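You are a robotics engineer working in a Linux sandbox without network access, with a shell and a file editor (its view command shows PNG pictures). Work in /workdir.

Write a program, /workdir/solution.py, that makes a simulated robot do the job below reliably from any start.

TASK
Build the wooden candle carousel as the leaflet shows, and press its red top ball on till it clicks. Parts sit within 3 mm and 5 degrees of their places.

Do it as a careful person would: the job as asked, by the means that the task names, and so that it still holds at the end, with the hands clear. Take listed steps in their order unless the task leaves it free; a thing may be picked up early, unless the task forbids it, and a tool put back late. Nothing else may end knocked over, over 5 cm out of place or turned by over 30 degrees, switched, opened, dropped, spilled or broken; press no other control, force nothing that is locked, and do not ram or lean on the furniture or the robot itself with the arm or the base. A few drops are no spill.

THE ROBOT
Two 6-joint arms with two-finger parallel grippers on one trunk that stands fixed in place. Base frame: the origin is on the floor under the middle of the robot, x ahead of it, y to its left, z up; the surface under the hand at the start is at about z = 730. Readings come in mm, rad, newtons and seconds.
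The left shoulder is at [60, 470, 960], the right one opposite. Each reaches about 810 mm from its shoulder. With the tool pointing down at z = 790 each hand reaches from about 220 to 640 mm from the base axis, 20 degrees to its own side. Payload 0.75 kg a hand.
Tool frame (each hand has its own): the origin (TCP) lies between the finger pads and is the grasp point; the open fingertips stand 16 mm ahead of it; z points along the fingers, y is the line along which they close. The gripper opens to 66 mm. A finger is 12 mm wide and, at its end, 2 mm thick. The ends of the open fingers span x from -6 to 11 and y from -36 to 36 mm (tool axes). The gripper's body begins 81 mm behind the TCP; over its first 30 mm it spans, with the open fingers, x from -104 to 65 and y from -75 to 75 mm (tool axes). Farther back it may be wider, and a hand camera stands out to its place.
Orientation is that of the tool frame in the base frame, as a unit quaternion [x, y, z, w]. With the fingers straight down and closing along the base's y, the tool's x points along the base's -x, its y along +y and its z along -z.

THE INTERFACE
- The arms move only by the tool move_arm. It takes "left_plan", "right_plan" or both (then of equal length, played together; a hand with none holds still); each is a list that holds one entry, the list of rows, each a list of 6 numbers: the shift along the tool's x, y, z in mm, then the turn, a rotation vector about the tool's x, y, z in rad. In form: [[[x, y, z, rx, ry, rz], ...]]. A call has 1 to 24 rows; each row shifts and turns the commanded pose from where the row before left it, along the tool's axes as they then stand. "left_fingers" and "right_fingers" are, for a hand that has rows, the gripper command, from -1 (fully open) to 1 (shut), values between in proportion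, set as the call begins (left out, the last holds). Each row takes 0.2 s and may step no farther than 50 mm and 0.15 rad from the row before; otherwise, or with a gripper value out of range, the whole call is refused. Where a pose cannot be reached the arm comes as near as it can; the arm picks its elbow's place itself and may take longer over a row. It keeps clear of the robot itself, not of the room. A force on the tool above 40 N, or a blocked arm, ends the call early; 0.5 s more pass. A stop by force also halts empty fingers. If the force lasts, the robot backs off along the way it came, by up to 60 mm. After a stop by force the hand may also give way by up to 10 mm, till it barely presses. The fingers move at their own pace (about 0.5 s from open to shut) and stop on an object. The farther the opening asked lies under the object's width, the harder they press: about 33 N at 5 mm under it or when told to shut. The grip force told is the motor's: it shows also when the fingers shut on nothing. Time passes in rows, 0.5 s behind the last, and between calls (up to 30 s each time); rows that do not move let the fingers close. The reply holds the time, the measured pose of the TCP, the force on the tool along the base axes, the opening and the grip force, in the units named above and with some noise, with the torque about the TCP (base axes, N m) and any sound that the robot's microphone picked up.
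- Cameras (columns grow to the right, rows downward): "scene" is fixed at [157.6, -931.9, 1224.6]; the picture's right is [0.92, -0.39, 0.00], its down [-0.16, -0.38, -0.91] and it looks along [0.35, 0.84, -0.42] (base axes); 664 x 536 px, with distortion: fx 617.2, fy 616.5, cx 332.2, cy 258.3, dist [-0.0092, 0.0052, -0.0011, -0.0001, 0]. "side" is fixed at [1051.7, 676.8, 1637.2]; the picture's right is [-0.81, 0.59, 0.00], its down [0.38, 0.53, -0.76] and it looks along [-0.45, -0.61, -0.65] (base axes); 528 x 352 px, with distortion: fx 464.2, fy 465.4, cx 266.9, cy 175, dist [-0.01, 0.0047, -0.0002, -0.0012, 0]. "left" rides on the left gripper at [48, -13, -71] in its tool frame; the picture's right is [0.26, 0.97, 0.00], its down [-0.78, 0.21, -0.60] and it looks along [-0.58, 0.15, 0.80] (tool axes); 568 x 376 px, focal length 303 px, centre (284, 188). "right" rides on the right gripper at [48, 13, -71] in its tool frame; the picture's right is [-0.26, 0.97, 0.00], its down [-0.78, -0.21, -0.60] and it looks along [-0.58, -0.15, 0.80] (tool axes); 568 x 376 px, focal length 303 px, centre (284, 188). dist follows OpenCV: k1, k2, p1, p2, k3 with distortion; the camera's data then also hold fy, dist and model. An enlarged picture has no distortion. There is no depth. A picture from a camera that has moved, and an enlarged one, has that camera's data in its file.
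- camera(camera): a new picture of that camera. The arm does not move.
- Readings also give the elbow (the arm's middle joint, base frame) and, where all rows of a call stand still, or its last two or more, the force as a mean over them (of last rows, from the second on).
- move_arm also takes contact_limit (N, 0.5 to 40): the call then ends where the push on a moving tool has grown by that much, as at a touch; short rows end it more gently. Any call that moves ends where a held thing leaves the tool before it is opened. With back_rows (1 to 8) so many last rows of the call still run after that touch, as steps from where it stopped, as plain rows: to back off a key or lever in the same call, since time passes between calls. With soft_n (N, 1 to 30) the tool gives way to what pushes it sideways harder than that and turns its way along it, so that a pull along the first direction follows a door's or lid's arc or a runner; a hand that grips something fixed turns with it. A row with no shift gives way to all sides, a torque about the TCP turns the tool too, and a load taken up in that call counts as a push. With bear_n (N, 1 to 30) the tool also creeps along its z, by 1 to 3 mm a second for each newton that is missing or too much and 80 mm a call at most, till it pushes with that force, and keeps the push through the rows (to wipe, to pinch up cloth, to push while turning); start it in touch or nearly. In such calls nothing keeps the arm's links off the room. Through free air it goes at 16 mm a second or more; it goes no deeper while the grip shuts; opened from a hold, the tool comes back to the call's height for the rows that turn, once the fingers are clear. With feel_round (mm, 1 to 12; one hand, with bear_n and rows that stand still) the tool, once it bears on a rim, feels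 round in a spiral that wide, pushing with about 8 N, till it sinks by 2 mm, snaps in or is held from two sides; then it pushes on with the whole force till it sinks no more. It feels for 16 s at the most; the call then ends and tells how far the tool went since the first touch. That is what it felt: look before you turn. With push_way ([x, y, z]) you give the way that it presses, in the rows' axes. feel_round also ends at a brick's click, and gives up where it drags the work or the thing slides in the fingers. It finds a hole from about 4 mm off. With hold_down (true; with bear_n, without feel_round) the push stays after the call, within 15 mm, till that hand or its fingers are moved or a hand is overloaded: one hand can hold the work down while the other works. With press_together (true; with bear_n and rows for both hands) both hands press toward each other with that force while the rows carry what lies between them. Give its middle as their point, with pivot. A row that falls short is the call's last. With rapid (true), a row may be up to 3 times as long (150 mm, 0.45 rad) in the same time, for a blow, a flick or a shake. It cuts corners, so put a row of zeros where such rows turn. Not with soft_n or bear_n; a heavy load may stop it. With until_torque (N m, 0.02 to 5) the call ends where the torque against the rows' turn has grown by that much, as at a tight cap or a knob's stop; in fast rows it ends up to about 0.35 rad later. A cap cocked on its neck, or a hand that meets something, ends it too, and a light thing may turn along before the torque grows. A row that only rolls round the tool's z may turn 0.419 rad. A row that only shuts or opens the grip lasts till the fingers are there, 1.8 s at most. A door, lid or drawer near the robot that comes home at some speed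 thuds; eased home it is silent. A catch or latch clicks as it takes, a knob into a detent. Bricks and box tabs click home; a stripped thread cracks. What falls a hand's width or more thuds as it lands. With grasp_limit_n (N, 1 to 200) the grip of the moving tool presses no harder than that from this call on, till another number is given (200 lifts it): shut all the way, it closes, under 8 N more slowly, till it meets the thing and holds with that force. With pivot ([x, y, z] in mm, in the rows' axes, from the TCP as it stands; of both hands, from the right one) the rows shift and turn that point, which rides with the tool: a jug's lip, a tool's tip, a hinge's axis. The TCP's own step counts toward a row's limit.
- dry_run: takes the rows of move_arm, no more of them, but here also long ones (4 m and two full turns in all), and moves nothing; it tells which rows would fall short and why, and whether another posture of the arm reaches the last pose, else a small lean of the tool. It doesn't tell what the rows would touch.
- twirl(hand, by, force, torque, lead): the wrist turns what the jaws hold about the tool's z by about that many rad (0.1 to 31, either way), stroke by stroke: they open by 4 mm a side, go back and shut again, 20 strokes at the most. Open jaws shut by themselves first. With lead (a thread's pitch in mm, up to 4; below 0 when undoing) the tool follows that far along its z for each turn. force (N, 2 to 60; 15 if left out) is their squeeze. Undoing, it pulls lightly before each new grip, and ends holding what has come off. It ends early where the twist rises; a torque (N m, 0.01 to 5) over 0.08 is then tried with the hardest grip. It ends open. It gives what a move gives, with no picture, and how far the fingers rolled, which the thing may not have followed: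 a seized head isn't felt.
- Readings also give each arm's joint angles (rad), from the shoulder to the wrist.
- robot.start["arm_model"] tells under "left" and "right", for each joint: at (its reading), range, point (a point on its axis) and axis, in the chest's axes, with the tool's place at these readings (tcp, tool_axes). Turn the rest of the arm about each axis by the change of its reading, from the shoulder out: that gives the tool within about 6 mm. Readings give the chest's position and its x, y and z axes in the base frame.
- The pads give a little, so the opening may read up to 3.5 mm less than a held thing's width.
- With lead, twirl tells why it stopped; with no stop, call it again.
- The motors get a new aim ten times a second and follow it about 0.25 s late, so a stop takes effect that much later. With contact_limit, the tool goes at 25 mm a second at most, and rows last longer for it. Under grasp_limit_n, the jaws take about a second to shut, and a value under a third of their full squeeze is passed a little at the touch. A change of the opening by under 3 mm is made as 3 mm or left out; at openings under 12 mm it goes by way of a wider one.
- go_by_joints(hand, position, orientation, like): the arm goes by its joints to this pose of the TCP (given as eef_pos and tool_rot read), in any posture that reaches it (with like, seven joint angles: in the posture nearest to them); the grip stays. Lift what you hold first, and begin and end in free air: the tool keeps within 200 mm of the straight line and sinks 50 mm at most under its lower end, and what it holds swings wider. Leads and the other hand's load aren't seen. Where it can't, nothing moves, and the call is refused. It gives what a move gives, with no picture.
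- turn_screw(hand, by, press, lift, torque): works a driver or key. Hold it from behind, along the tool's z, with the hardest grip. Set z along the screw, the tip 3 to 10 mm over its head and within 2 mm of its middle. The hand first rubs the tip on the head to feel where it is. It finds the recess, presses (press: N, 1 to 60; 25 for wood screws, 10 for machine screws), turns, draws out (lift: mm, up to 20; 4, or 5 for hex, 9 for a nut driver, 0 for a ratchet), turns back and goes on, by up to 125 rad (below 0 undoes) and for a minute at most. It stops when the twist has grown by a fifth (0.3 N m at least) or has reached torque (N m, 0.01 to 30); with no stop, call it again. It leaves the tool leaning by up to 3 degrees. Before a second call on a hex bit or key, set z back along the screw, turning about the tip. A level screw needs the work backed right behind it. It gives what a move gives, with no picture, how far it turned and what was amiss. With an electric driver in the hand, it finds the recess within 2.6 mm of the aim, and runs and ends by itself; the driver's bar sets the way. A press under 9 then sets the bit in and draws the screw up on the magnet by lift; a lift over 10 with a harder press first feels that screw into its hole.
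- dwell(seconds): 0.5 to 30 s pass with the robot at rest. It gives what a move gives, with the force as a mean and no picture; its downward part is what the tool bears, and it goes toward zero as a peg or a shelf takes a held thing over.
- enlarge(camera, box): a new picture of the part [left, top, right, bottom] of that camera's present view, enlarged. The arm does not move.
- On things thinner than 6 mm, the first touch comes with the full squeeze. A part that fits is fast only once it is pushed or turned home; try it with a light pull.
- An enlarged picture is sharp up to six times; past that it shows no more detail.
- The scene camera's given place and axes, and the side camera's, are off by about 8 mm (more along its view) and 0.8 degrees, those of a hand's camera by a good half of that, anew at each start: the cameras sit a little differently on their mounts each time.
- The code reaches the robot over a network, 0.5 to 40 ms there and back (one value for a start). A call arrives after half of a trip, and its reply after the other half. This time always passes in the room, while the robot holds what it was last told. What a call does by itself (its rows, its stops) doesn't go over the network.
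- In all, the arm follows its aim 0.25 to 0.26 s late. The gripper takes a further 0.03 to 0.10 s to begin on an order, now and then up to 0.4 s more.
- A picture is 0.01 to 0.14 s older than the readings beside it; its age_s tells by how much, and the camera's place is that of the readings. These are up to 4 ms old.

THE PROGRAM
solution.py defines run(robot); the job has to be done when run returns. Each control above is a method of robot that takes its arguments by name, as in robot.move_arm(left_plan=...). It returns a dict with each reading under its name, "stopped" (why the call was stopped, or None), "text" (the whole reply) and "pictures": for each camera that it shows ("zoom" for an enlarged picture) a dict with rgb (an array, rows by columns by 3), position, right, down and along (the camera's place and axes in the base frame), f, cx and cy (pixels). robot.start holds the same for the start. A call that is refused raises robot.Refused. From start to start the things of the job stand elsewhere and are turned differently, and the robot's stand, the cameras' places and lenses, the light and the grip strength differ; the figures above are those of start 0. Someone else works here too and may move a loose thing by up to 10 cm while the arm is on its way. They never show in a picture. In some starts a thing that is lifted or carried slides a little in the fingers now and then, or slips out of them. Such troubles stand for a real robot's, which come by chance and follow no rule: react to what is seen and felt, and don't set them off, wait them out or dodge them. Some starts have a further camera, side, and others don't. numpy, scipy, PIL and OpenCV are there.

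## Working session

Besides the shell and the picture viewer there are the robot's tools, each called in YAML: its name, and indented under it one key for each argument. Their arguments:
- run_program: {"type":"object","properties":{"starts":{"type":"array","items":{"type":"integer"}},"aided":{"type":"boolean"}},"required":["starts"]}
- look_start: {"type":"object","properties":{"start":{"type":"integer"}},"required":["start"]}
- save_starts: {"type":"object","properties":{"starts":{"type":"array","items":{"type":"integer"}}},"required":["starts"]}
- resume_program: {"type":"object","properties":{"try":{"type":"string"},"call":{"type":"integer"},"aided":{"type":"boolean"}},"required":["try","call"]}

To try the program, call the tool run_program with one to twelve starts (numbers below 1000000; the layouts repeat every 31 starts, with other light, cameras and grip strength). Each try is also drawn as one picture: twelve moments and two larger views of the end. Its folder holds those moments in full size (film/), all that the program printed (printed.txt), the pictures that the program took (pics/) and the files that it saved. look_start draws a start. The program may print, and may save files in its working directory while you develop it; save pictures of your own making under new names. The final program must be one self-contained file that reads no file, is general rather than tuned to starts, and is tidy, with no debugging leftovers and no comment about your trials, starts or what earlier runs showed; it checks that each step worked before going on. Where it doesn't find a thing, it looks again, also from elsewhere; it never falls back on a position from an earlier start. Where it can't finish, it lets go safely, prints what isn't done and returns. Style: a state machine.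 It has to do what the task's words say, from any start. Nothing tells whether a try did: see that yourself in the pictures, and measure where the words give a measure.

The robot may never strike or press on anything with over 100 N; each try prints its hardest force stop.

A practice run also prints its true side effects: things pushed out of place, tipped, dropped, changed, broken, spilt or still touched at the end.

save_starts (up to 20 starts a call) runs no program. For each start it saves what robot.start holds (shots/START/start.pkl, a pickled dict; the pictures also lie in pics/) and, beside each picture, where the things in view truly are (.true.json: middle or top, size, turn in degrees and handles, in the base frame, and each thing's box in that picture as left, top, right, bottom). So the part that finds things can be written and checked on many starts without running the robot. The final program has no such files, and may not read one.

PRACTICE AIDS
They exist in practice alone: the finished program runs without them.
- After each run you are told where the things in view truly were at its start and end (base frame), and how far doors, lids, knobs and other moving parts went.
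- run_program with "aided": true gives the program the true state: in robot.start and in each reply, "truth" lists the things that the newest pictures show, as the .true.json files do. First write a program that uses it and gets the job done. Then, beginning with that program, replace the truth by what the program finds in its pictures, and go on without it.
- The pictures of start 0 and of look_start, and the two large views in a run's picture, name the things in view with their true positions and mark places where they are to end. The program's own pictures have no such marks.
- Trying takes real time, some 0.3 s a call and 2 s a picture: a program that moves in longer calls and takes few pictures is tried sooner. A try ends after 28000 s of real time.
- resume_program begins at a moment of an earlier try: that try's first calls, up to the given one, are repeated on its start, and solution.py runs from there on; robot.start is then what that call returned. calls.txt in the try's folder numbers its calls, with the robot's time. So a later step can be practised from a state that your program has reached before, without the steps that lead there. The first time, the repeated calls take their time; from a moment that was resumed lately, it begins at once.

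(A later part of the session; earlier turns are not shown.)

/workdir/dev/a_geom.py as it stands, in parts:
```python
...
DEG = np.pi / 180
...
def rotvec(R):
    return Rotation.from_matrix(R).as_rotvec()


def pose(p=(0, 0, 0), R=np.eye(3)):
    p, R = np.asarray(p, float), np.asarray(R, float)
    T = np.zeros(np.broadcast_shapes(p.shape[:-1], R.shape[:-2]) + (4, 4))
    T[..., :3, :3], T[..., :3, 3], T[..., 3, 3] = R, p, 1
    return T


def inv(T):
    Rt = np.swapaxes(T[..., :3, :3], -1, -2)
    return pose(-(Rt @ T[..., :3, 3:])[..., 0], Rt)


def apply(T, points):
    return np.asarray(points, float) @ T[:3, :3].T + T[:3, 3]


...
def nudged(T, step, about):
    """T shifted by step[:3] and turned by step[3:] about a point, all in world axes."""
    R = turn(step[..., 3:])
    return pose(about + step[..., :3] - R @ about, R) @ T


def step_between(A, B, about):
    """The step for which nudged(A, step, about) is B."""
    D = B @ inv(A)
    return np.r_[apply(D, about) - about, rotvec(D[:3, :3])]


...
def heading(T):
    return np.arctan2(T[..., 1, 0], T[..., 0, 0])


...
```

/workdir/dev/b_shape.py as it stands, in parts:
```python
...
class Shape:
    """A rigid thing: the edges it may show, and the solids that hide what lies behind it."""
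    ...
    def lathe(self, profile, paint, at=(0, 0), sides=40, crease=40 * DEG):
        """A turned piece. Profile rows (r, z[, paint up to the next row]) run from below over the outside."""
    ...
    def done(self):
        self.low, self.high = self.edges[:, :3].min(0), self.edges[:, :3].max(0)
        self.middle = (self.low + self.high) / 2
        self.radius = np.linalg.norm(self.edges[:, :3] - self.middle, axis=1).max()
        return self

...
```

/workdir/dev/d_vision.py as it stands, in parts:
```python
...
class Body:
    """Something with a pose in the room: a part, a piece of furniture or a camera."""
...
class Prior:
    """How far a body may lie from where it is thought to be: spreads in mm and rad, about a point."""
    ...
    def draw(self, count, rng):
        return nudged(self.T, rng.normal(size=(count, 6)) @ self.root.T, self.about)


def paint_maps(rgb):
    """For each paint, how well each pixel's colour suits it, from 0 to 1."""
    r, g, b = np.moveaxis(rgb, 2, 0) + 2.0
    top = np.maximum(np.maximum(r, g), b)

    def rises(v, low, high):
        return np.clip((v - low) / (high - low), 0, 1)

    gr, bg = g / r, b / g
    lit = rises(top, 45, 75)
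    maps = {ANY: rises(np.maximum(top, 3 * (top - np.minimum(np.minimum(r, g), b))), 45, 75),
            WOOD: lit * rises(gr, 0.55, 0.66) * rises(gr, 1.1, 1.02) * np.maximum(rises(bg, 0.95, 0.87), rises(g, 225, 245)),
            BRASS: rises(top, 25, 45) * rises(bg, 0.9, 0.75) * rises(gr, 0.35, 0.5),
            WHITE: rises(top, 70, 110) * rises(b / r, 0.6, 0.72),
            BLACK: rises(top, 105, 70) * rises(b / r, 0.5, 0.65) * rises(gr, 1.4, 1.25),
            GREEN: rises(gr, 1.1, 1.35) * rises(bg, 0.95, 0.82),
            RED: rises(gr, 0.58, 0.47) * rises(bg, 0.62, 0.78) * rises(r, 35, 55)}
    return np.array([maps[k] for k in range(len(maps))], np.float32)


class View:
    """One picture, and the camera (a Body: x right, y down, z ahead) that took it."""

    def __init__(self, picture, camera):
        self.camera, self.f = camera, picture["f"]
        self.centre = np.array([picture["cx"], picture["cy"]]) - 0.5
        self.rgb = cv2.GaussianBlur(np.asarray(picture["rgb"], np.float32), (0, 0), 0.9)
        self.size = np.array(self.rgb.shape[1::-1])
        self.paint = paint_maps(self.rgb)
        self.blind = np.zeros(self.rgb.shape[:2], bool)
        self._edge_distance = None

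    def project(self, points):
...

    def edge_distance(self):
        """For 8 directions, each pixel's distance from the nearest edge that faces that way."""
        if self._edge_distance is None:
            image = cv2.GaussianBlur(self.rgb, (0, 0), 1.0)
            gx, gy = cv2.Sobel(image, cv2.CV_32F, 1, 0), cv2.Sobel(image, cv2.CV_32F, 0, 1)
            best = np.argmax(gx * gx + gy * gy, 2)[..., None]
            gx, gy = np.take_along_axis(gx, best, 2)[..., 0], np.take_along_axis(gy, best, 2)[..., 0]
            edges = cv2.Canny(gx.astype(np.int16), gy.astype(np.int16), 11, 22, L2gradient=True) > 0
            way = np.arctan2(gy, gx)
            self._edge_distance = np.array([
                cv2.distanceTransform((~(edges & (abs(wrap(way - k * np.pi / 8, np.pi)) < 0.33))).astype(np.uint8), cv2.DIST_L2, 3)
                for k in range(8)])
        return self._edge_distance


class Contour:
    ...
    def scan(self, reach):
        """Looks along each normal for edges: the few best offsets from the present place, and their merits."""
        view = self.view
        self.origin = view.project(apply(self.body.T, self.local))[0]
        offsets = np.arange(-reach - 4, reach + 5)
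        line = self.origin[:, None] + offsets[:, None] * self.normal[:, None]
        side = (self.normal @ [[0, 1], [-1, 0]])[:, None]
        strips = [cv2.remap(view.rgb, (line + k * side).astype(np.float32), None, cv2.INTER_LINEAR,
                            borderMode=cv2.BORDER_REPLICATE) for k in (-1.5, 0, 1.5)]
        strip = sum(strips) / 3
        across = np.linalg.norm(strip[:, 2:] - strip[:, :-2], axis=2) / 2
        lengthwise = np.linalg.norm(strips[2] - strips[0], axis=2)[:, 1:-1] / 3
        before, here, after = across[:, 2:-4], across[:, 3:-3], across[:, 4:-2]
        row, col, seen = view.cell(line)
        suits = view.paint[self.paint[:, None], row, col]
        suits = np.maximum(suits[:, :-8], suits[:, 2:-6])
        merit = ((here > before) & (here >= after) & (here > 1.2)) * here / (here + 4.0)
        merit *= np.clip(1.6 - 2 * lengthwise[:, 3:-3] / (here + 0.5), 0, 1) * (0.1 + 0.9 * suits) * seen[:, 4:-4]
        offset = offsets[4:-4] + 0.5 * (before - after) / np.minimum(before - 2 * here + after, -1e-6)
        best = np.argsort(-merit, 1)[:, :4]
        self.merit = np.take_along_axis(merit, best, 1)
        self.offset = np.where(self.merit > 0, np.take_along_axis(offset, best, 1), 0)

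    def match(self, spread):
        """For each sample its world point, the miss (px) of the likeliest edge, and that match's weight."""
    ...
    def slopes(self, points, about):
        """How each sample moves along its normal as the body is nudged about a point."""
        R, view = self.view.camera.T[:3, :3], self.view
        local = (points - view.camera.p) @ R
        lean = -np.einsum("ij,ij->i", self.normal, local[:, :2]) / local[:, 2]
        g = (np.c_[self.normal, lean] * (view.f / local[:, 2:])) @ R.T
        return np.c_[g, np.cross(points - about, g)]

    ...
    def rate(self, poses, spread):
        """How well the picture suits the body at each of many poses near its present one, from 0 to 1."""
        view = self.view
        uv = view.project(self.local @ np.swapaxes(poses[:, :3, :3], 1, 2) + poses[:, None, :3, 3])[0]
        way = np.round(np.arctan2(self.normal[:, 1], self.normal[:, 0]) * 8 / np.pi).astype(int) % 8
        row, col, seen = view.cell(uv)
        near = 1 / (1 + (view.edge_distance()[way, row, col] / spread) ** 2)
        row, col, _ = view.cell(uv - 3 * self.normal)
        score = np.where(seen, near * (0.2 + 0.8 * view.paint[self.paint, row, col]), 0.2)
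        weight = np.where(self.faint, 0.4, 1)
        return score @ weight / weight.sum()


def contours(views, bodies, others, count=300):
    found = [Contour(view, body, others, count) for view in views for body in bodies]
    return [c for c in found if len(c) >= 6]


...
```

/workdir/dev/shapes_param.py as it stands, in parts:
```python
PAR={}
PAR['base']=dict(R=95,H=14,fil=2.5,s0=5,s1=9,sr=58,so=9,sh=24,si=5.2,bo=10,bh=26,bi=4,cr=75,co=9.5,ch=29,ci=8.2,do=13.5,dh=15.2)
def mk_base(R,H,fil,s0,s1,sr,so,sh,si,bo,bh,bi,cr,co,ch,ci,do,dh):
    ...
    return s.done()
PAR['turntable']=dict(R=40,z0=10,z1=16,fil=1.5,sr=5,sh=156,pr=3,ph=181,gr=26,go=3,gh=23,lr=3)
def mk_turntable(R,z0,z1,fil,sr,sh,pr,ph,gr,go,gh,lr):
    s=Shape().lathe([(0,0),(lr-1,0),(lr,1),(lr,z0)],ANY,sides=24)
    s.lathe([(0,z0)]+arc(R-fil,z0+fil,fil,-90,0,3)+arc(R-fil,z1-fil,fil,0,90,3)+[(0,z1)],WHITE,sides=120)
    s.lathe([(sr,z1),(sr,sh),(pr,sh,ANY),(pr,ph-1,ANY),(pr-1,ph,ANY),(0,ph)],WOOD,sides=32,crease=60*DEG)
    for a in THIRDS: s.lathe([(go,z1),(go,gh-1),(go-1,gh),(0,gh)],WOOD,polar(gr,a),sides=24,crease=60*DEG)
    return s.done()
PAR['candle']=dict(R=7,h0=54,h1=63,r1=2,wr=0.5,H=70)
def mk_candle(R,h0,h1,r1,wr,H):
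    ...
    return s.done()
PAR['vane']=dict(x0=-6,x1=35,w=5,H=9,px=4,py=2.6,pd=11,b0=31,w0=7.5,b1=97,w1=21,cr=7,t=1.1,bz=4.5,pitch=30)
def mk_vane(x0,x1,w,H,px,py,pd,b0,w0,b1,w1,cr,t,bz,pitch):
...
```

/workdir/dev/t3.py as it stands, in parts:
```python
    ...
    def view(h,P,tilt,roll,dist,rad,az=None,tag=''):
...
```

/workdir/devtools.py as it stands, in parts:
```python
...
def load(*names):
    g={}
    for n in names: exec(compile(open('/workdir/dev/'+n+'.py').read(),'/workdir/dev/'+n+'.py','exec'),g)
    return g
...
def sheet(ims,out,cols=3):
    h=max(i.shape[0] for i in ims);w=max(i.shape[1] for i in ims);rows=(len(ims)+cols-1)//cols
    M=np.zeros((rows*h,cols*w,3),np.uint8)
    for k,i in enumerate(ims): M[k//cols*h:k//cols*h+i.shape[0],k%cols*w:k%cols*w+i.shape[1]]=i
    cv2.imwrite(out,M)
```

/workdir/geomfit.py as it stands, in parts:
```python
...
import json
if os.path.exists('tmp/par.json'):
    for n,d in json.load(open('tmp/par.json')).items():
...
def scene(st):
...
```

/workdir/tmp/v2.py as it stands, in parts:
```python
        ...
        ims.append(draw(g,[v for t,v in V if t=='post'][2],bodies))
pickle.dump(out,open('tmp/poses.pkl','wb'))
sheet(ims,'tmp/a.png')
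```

View /workdir/tmp/a.png

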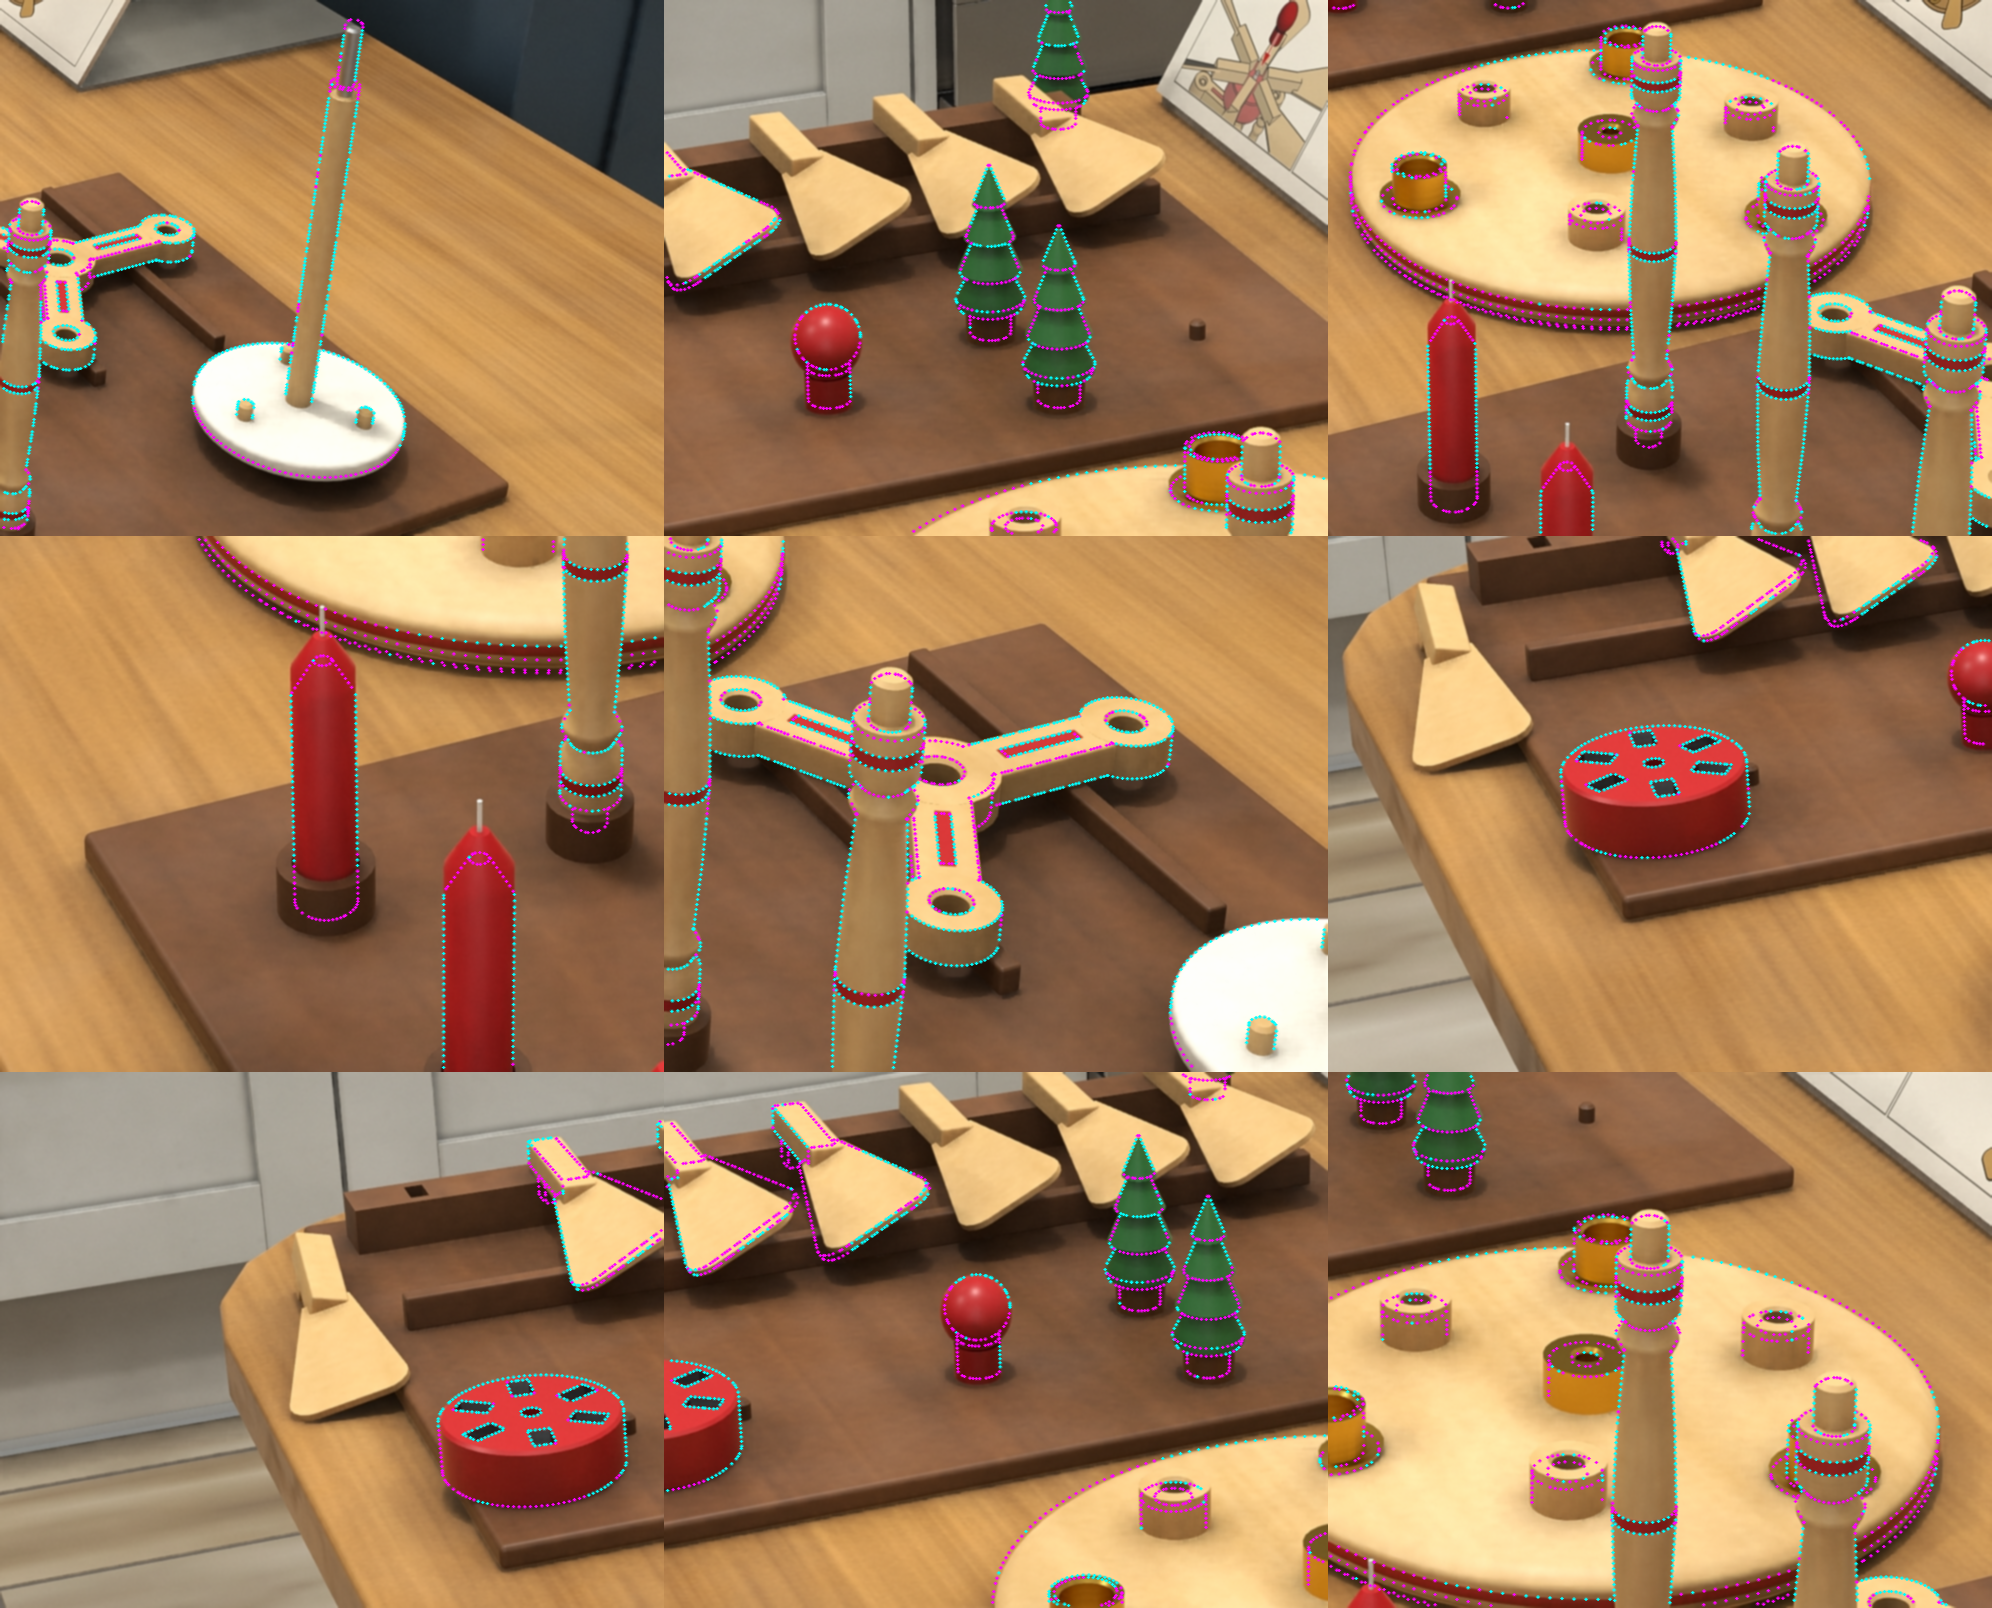

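```bash
cd /workdir; ./py - <<'E'
import re
s=open('dev/d_vision.py').read()
a=s.index('def paint_maps');b=s.index('class View')
s=s[:a]+'''def rises(v, low, high):
    return np.clip((v - low) / (high - low), 0, 1)


def suits(rgb, paint):
    """How well each colour suits a paint, from 0 to 1."""
    r, g, b = np.moveaxis(rgb, -1, 0) + 2.0
    top, gr, bg = np.maximum(np.maximum(r, g), b), g / r, b / g
    if paint == WOOD:
        return rises(top, 45, 75) * rises(gr, 0.55, 0.66) * rises(gr, 1.1, 1.02) * np.maximum(rises(bg, 0.95, 0.87), rises(g, 225, 245))
    if paint == BRASS:
        return rises(top, 25, 45) * rises(bg, 0.9, 0.75) * rises(gr, 0.35, 0.5)
    if paint == WHITE:
        return rises(top, 70, 110) * rises(b / r, 0.6, 0.72)
    if paint == BLACK:
        return rises(top, 105, 70) * rises(b / r, 0.5, 0.65) * rises(gr, 1.4, 1.25)
    if paint == GREEN:
        return rises(gr, 1.1, 1.35) * rises(bg, 0.95, 0.82)
    if paint == RED:
        return rises(gr, 0.58, 0.47) * rises(bg, 0.62, 0.78) * rises(r, 35, 55)
    return np.ones_like(top)


'''+s[b:]
s=s.replace("        self.paint = paint_maps(self.rgb)\n","")
s=s.replace("        self._edge_distance = None\n","        self._edge_distance, self._paint = None, {}\n")
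s=s.replace('''    def edge_distance(self):''','''    def paint(self, paint):
        if paint not in self._paint:
            self._paint[paint] = suits(self.rgb, paint)
        return self._paint[paint]

    def edge_distance(self):''')
s=s.replace('''        suits = view.paint[self.paint[:, None], row, col]
        suits = np.maximum(suits[:, :-8], suits[:, 2:-6])
''','''        fits = np.empty(row.shape)
        for paint in np.unique(self.paint):
            fits[self.paint == paint] = suits(strip[self.paint == paint], paint)
        fits = np.maximum(fits[:, :-8], fits[:, 2:-6])
''').replace("(0.1 + 0.9 * suits)","(0.1 + 0.9 * fits)")
s=s.replace('''        score = np.where(seen, near * (0.2 + 0.8 * view.paint[self.paint, row, col]), 0.2)
''','''        for paint in np.unique(self.paint):
            own = self.paint == paint
            near[:, own] *= 0.2 + 0.8 * view.paint(paint)[row[:, own], col[:, own]]
        score = np.where(seen, near, 0.2)
''')
open('dev/d_vision.py','w').write(s)
s=open('dev/shapes_param.py').read()
s=s.replace("h0=54,h1=63,r1=2,wr=0.5,H=70","h0=61,h1=70,r1=2,wr=0.5,H=70").replace("sh=156,pr=3,ph=181","sh=154,pr=3,ph=180.5").replace("so=9,sh=24","so=9.5,sh=24").replace("w1=21,cr=7,t=1.1,bz=4.5,pitch=30","w1=20,cr=7,t=1.1,bz=4.5,pitch=27")
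s=s.replace("(sr,sh),(pr,sh,ANY)","(sr,sh),(pr,sh,ANY)")
open('dev/shapes_param.py','w').write(s)
E
cat > tmp/v3.py <<'E'
from geomfit import *
from scipy.spatial import cKDTree
P=pickle.load(open('tmp/poses.pkl','rb'))
scenes=[]
for st in (0,14,15,19):
    bodies,cams,vs=scene(st)
    for b,(T,T0) in zip(bodies,P[st][0]): b.T,b.T0=T,T0
    for c in cams: cams[c].T0=cams[c].T.copy();cams[c].T=P[st][1][c]
    V=[(t,View(p,k)) for t,p,k in vs if t not in('leaflet','all','tray')];del vs
    pri=[Prior(k,6,0.6*DEG,T=k.T0) for k in cams.values()]
    for b in bodies:
        if b.name=='base': pri.append(Prior(b,0.02,[1e-5,1e-5,1e-3],T=b.T0))
        elif b.name=='vane': pri.append(Prior(b,3,0.06,T=b.T0))
        else:
            T=b.T0.copy()
            if b.name in('frame','hub','ball'): T[2,3]={'frame':746,'hub':738,'ball':738}[b.name]
            if b.name=='turntable': T[2,3]=730 if T[2,3]<734 else 738 if abs(heading(T)/DEG-60)>3 else 739
            pri.append(Prior(b,[1,1,0.05] if b.name not in('turntable','post') else [.5,.5,.3],[.004,.004,.03],T=T,about=T[:3,3]))
    for h in [p for p in pri if p.body.name=='ball' and st==15]: h.root*=5
    # cups on tray hide feet
    occ=[Body('c',Shape().lathe([(10,0),(10,10.5),(0,10.5)],ANY).done(),pose([b.p[0],b.p[1],738])) for b in bodies if b.name in('candle','post')]
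    occ+=[Body('c',Shape().bar((-150,-8,0),(150,8,15),.1,ANY).done(),pose([b.p[0],b.p[1],738])) for b in bodies if b.name=='vane']
    scenes.append((bodies,V,pri,occ))
keys=[(n,k) for n in PAR for k in PAR[n]];P0={n:dict(PAR[n]) for n in PAR}
FIX={('base','R'),('base','ch'),('hub','R'),('hub','H'),('frame','H'),('post','H'),('turntable','ph')}
for it,reach in enumerate(eval(sys.argv[1])):
    S={n:g['mk_'+n](**PAR[n]) for n in PAR};D={}
    for n,k in keys:
        for e in(1e-4,-1e-4):
            s=g['mk_'+n](**{**PAR[n],k:PAR[n][k]+e})
            tr=cKDTree(s.edges[:,:3]);d,i=tr.query(S[n].edges[:,:3]);D[n,k]=np.where(d[:,None]<5e-4,(s.edges[i,:3]-S[n].edges[:,:3])/e,0)
            if (d<5e-4).mean()>0.98: break
    trees={n:cKDTree(S[n].edges[:,:3]) for n in S}
    nk=len(keys);Hs=np.zeros((nk,nk));gs=np.zeros(nk);back=[];tot=np.zeros(2)
    for bodies,V,pri,occ in scenes:
        for b in bodies: b.shape=S[b.name]
        slot={id(p.body):slice(nk+6*i,nk+6*i+6) for i,p in enumerate(pri)};N=nk+6*len(pri);H=np.zeros((N,N));G=np.zeros(N);piv={id(p.body):apply(p.body.T@inv(p.T),p.about) for p in pri}
        for p in pri:
            st=np.linalg.inv(p.root@p.root.T);k=slot[id(p.body)];H[k,k]+=st;G[k]-=st@step_between(p.T,p.body.T,p.about)
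        for t,v in V:
            for c in contours([v],[b for b in bodies if b.name==t],bodies+occ,600):
                c.scan(reach);pts,miss,w=c.match(reach*0.4);w=w*np.where(c.faint,.4,1)/4
                tot+=[(w*miss**2).sum(),w.sum()]
                J=np.zeros((len(miss),N));sl=c.slopes(pts,piv[id(c.body)]);J[:,slot[id(c.body)]]=sl;J[:,slot[id(v.camera)]]=-c.slopes(pts,piv[id(v.camera)])
                idx=trees[t].query(c.local)[1];gl=sl[:,:3]@c.body.T[:3,:3]
                for j,(n,k) in enumerate(keys):
                    if n==t: J[:,j]=(gl*D[n,k][idx]).sum(1)
                H+=J.T@(J*w[:,None]);G+=J.T@(w*miss)
        Hi=np.linalg.inv(H[nk:,nk:]);Hs+=H[:nk,:nk]-H[:nk,nk:]@Hi@H[nk:,:nk];gs+=G[:nk]-H[:nk,nk:]@Hi@G[nk:];back.append((Hi,H[nk:,:nk],G[nk:],piv))
    pw=np.array([1e5 if k in FIX else 1/1.0**2 for k in keys]);cur=np.array([PAR[n][k]-P0[n][k] for n,k in keys])
    dk=np.linalg.solve(Hs+np.diag(pw),gs-pw*cur);sd=np.sqrt(np.diag(np.linalg.inv(Hs+np.diag(pw))))
    for (n,k),d in zip(keys,dk): PAR[n][k]+=d
    for (bodies,V,pri,occ),(Hi,B,G,piv) in zip(scenes,back):
        st=Hi@(G-B@dk)
        for i,p in enumerate(pri): p.body.T=nudged(p.body.T,st[6*i:6*i+6],piv[id(p.body)])
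    print(it,reach,np.sqrt(tot[0]/tot[1]),tot[1],flush=True)
for n in PAR: print(n,' '.join('%s=%.2f%s'%(k,v,'?' if sd[keys.index((n,k))]>.15 else '') for k,v in PAR[n].items()))
json.dump(PAR,open('tmp/par.json','w'))
pickle.dump({st:([(b.T,b.T0) for b in sc[0]],{p.body.name:p.body.T for p in sc[2][:2]}) for st,sc in zip((0,14,15,19),scenes)},open('tmp/poses.pkl','wb'))
for sc in scenes: print([(b.name,(b.p-sc[0][0].p).round(1).tolist(),(rotvec(b.T[:3,:3])/DEG).round(1).tolist()) for b in sc[0] if b.name in('vane','turntable','frame','ball')],[round(b.p[2],2) for b in sc[0] if b.name=='post'])
S={n:g['mk_'+n](**PAR[n]) for n in PAR};ims=[]
for si,t,k in [(1,'base',1),(0,'tree',0),(0,'post',8),(1,'vane',0),(3,'vane',1),(1,'ball',0)]:
    bodies,V,pri,occ=scenes[si]
    for b in bodies: b.shape=S[b.name]
    ims.append(draw(g,[v for tt,v in V if tt==t][k],bodies,bodies+occ))
sheet(ims,'tmp/a.png')
E
time ./py tmp/v3.py "[8,8,6,6,5,4,3,3]"
```

```text
0 8 0.9841875954924625 8288.200229198512
1 8 0.7944317920727797 9151.39793032904
2 6 0.5447656767830998 9330.864690975288
3 6 0.49576645560346133 9468.136147908439
4 5 0.4293314040283905 9410.752218226233
5 4 0.36979978395274665 9090.20951455027
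6 3 0.30386532187260457 8816.0827088243
7 3 0.29415491980577896 8971.610863108028
base R=95.00 H=16.05 fil=6.72 s0=4.32 s1=9.34 sr=58.06 so=9.90 sh=24.67 si=4.06 bo=11.86 bh=27.94 bi=4.34 cr=75.00 co=9.70 ch=29.00 ci=9.51 do=14.48 dh=15.86
turntable R=39.90 z0=10.09? z1=17.67? fil=1.46? sr=5.00 sh=153.77? pr=2.81 ph=180.50 gr=26.03 go=2.96 gh=24.82 lr=3.00?
candle R=6.94 h0=61.84? h1=69.79? r1=2.03 wr=0.50? H=70.00?
tree tr=7.83 z0=11.07 r0=11.08 z1=23.54 r1=10.12 z2=34.56 r2=8.18 z3=45.51 r3=5.42 n1=7.60 n2=5.49 n3=3.28 H=59.07? b0=0.66
hub R=27.00 H=18.00 c=1.07 hr=2.91 x0=12.60 x1=23.01 w=3.20
ball R=10.90 zc=21.38 nr=7.08 nh=10.93?
frame R=58.07 ro=12.01 co=15.99 w=7.84 H=10.00 hi=5.64 ci=7.14 p0=18.98? p1=43.11? pw=2.06
vane x0=-6.36? x1=33.94? w=6.10 H=9.44 px=4.00? py=2.60? pd=11.00? b0=32.61? w0=8.01 b1=96.58? w1=19.19 cr=8.07 t=1.07 bz=4.73 pitch=26.73?
post gr=4.02 z0=9.53 R=7.08 b0=14.47 b1=17.52 z1=21.90 n1=5.12 zn=24.92 zb=29.07 rb=6.83 zs=33.18 rs=5.10 zm=72.00? rm=7.15 m0=70.48 rq=6.40 H=144.00
[('turntable', [71.8, -318.3, 9.1], [0.0, -0.0, 60.4]), ('frame', [42.9, -191.4, 16.0], [-0.0, 0.1, 0.4]), ('vane', [-88.8, 357.4, 24.4], [-0.8, 0.5, -89.8]), ('vane', [-42.6, 356.0, 24.7], [-0.0, 1.2, -90.0]), ('ball', [-39.9, 180.7, 8.0], [0.1, 0.0, -0.5])] [np.float64(739.13), np.float64(739.21), np.float64(739.05)]
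[('turntable', [182.5, -257.0, 0.2], [-0.1, -0.1, -24.5]), ('frame', [41.9, -200.0, 15.9], [0.0, 0.1, -0.0]), ('vane', [-134.7, 356.0, 24.6], [0.0, 0.9, -90.0]), ('vane', [-88.7, 355.9, 24.6], [0.1, 0.9, -90.0]), ('ball', [-40.0, 180.3, 8.0], [0.0, 0.1, -1.1])] [np.float64(739.37), np.float64(739.4), np.float64(739.4)]
[('turntable', [128.0, -322.3, 8.2], [0.0, -0.0, -18.3]), ('frame', [42.0, -200.2, 16.0], [-0.1, 0.0, -0.0]), ('vane', [-76.7, 352.8, 24.3], [0.1, 1.1, -89.6]), ('vane', [-30.6, 353.1, 24.3], [-0.0, 1.1, -89.6]), ('ball', [-26.6, 177.5, 7.9], [-0.1, 0.1, -2.5])] [np.float64(739.08), np.float64(739.14), np.float64(739.09)]
[('turntable', [70.1, -327.5, 9.0], [-0.1, -0.0, 60.0]), ('frame', [42.0, -200.1, 16.0], [0.1, 0.1, -0.0]), ('vane', [-42.8, 355.9, 24.6], [-0.1, 1.0, -90.0]), ('ball', [-40.0, 180.2, 8.0], [-0.2, -0.0, 0.4])] [np.float64(739.41), np.float64(739.4), np.float64(739.39)]
real	0m32.102s
user	0m31.564s
sys	0m0.486s
```

```bash
cd /workdir && ls -la . dev tmp runs | head -120
```

```text
.:
total 68
drwxr-xr-x  8 agent agent 4096 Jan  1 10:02 .
drwxr-xr-x 22 root  root  4096 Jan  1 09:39 ..
drwxr-xr-x  2 agent agent 4096 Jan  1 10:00 dev
-rw-r--r--  1 agent agent 1250 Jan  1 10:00 devtools.py
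-rw-r--r--  1 agent agent 1491 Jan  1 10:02 geomfit.py
-rw-r--r--  1 agent agent  655 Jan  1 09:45 mont.py
drwxr-xr-x  2 agent agent 4096 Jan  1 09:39 pics
-rw-r--r--  1 agent agent 1278 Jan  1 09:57 plot.py
-rwxr-xr-x  1 agent agent  116 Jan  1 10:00 py
drwxr-xr-x 14 agent agent 4096 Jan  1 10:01 runs
drwxr-xr-x 22 agent agent 4096 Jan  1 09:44 shots
-rw-r--r--  1 agent agent 8765 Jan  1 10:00 solution.py
drwxr-xr-x  3 agent agent 4096 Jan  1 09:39 start0
drwxr-xr-x  2 agent agent 4096 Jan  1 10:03 tmp

dev:
total 80
drwxr-xr-x 2 agent agent  4096 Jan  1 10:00 .
drwxr-xr-x 8 agent agent  4096 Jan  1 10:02 ..
-rw-r--r-- 1 agent agent  5039 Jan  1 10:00 a_geom.py
-rw-r--r-- 1 agent agent  8885 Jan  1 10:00 b_shape.py
-rw-r--r-- 1 agent agent   304 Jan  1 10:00 c_parts.py
-rw-r--r-- 1 agent agent 12879 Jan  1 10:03 d_vision.py
-rw-r--r-- 1 agent agent  2741 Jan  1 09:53 exp_lib.py
-rw-r--r-- 1 agent agent  3654 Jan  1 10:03 shapes_param.py
-rw-r--r-- 1 agent agent   699 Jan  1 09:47 t1.py
-rw-r--r-- 1 agent agent   446 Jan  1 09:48 t2.py
-rw-r--r-- 1 agent agent  2141 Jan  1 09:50 t3.py
-rw-r--r-- 1 agent agent   790 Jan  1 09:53 t4.py
-rw-r--r-- 1 agent agent   680 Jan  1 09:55 t5.py
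-rw-r--r-- 1 agent agent   985 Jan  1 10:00 t6.py

runs:
total 56
drwxr-xr-x 14 agent agent 4096 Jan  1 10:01 .
drwxr-xr-x  8 agent agent 4096 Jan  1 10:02 ..
drwxr-xr-x  4 agent agent 4096 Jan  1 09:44 002_start0
drwxr-xr-x  4 agent agent 4096 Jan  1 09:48 003_start0
drwxr-xr-x  4 agent agent 4096 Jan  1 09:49 004_start14
drwxr-xr-x  4 agent agent 4096 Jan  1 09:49 004_start19
drwxr-xr-x  4 agent agent 4096 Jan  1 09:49 004_start2
drwxr-xr-x  4 agent agent 4096 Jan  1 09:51 005_start0
drwxr-xr-x  4 agent agent 4096 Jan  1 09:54 006_start0
drwxr-xr-x  4 agent agent 4096 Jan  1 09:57 007_start0
drwxr-xr-x  4 agent agent 4096 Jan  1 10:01 008_start0
drwxr-xr-x  4 agent agent 4096 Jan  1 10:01 008_start14
drwxr-xr-x  4 agent agent 4096 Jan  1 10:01 008_start15
drwxr-xr-x  4 agent agent 4096 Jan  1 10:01 008_start19

tmp:
total 6508
drwxr-xr-x 2 agent agent    4096 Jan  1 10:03 .
drwxr-xr-x 8 agent agent    4096 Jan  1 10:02 ..
-rw-r--r-- 1 agent agent 2235109 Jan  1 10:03 a.png
-rw-r--r-- 1 agent agent 3249302 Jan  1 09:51 b.png
-rw-r--r-- 1 agent agent 1119858 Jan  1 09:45 c.png
-rw-r--r-- 1 agent agent    2596 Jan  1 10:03 par.json
-rw-r--r-- 1 agent agent   21475 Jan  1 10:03 poses.pkl
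-rw-r--r-- 1 agent agent     917 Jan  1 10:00 v1.py
-rw-r--r-- 1 agent agent    1849 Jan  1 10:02 v2.py
-rw-r--r-- 1 agent agent    4608 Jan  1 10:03 v3.py
```

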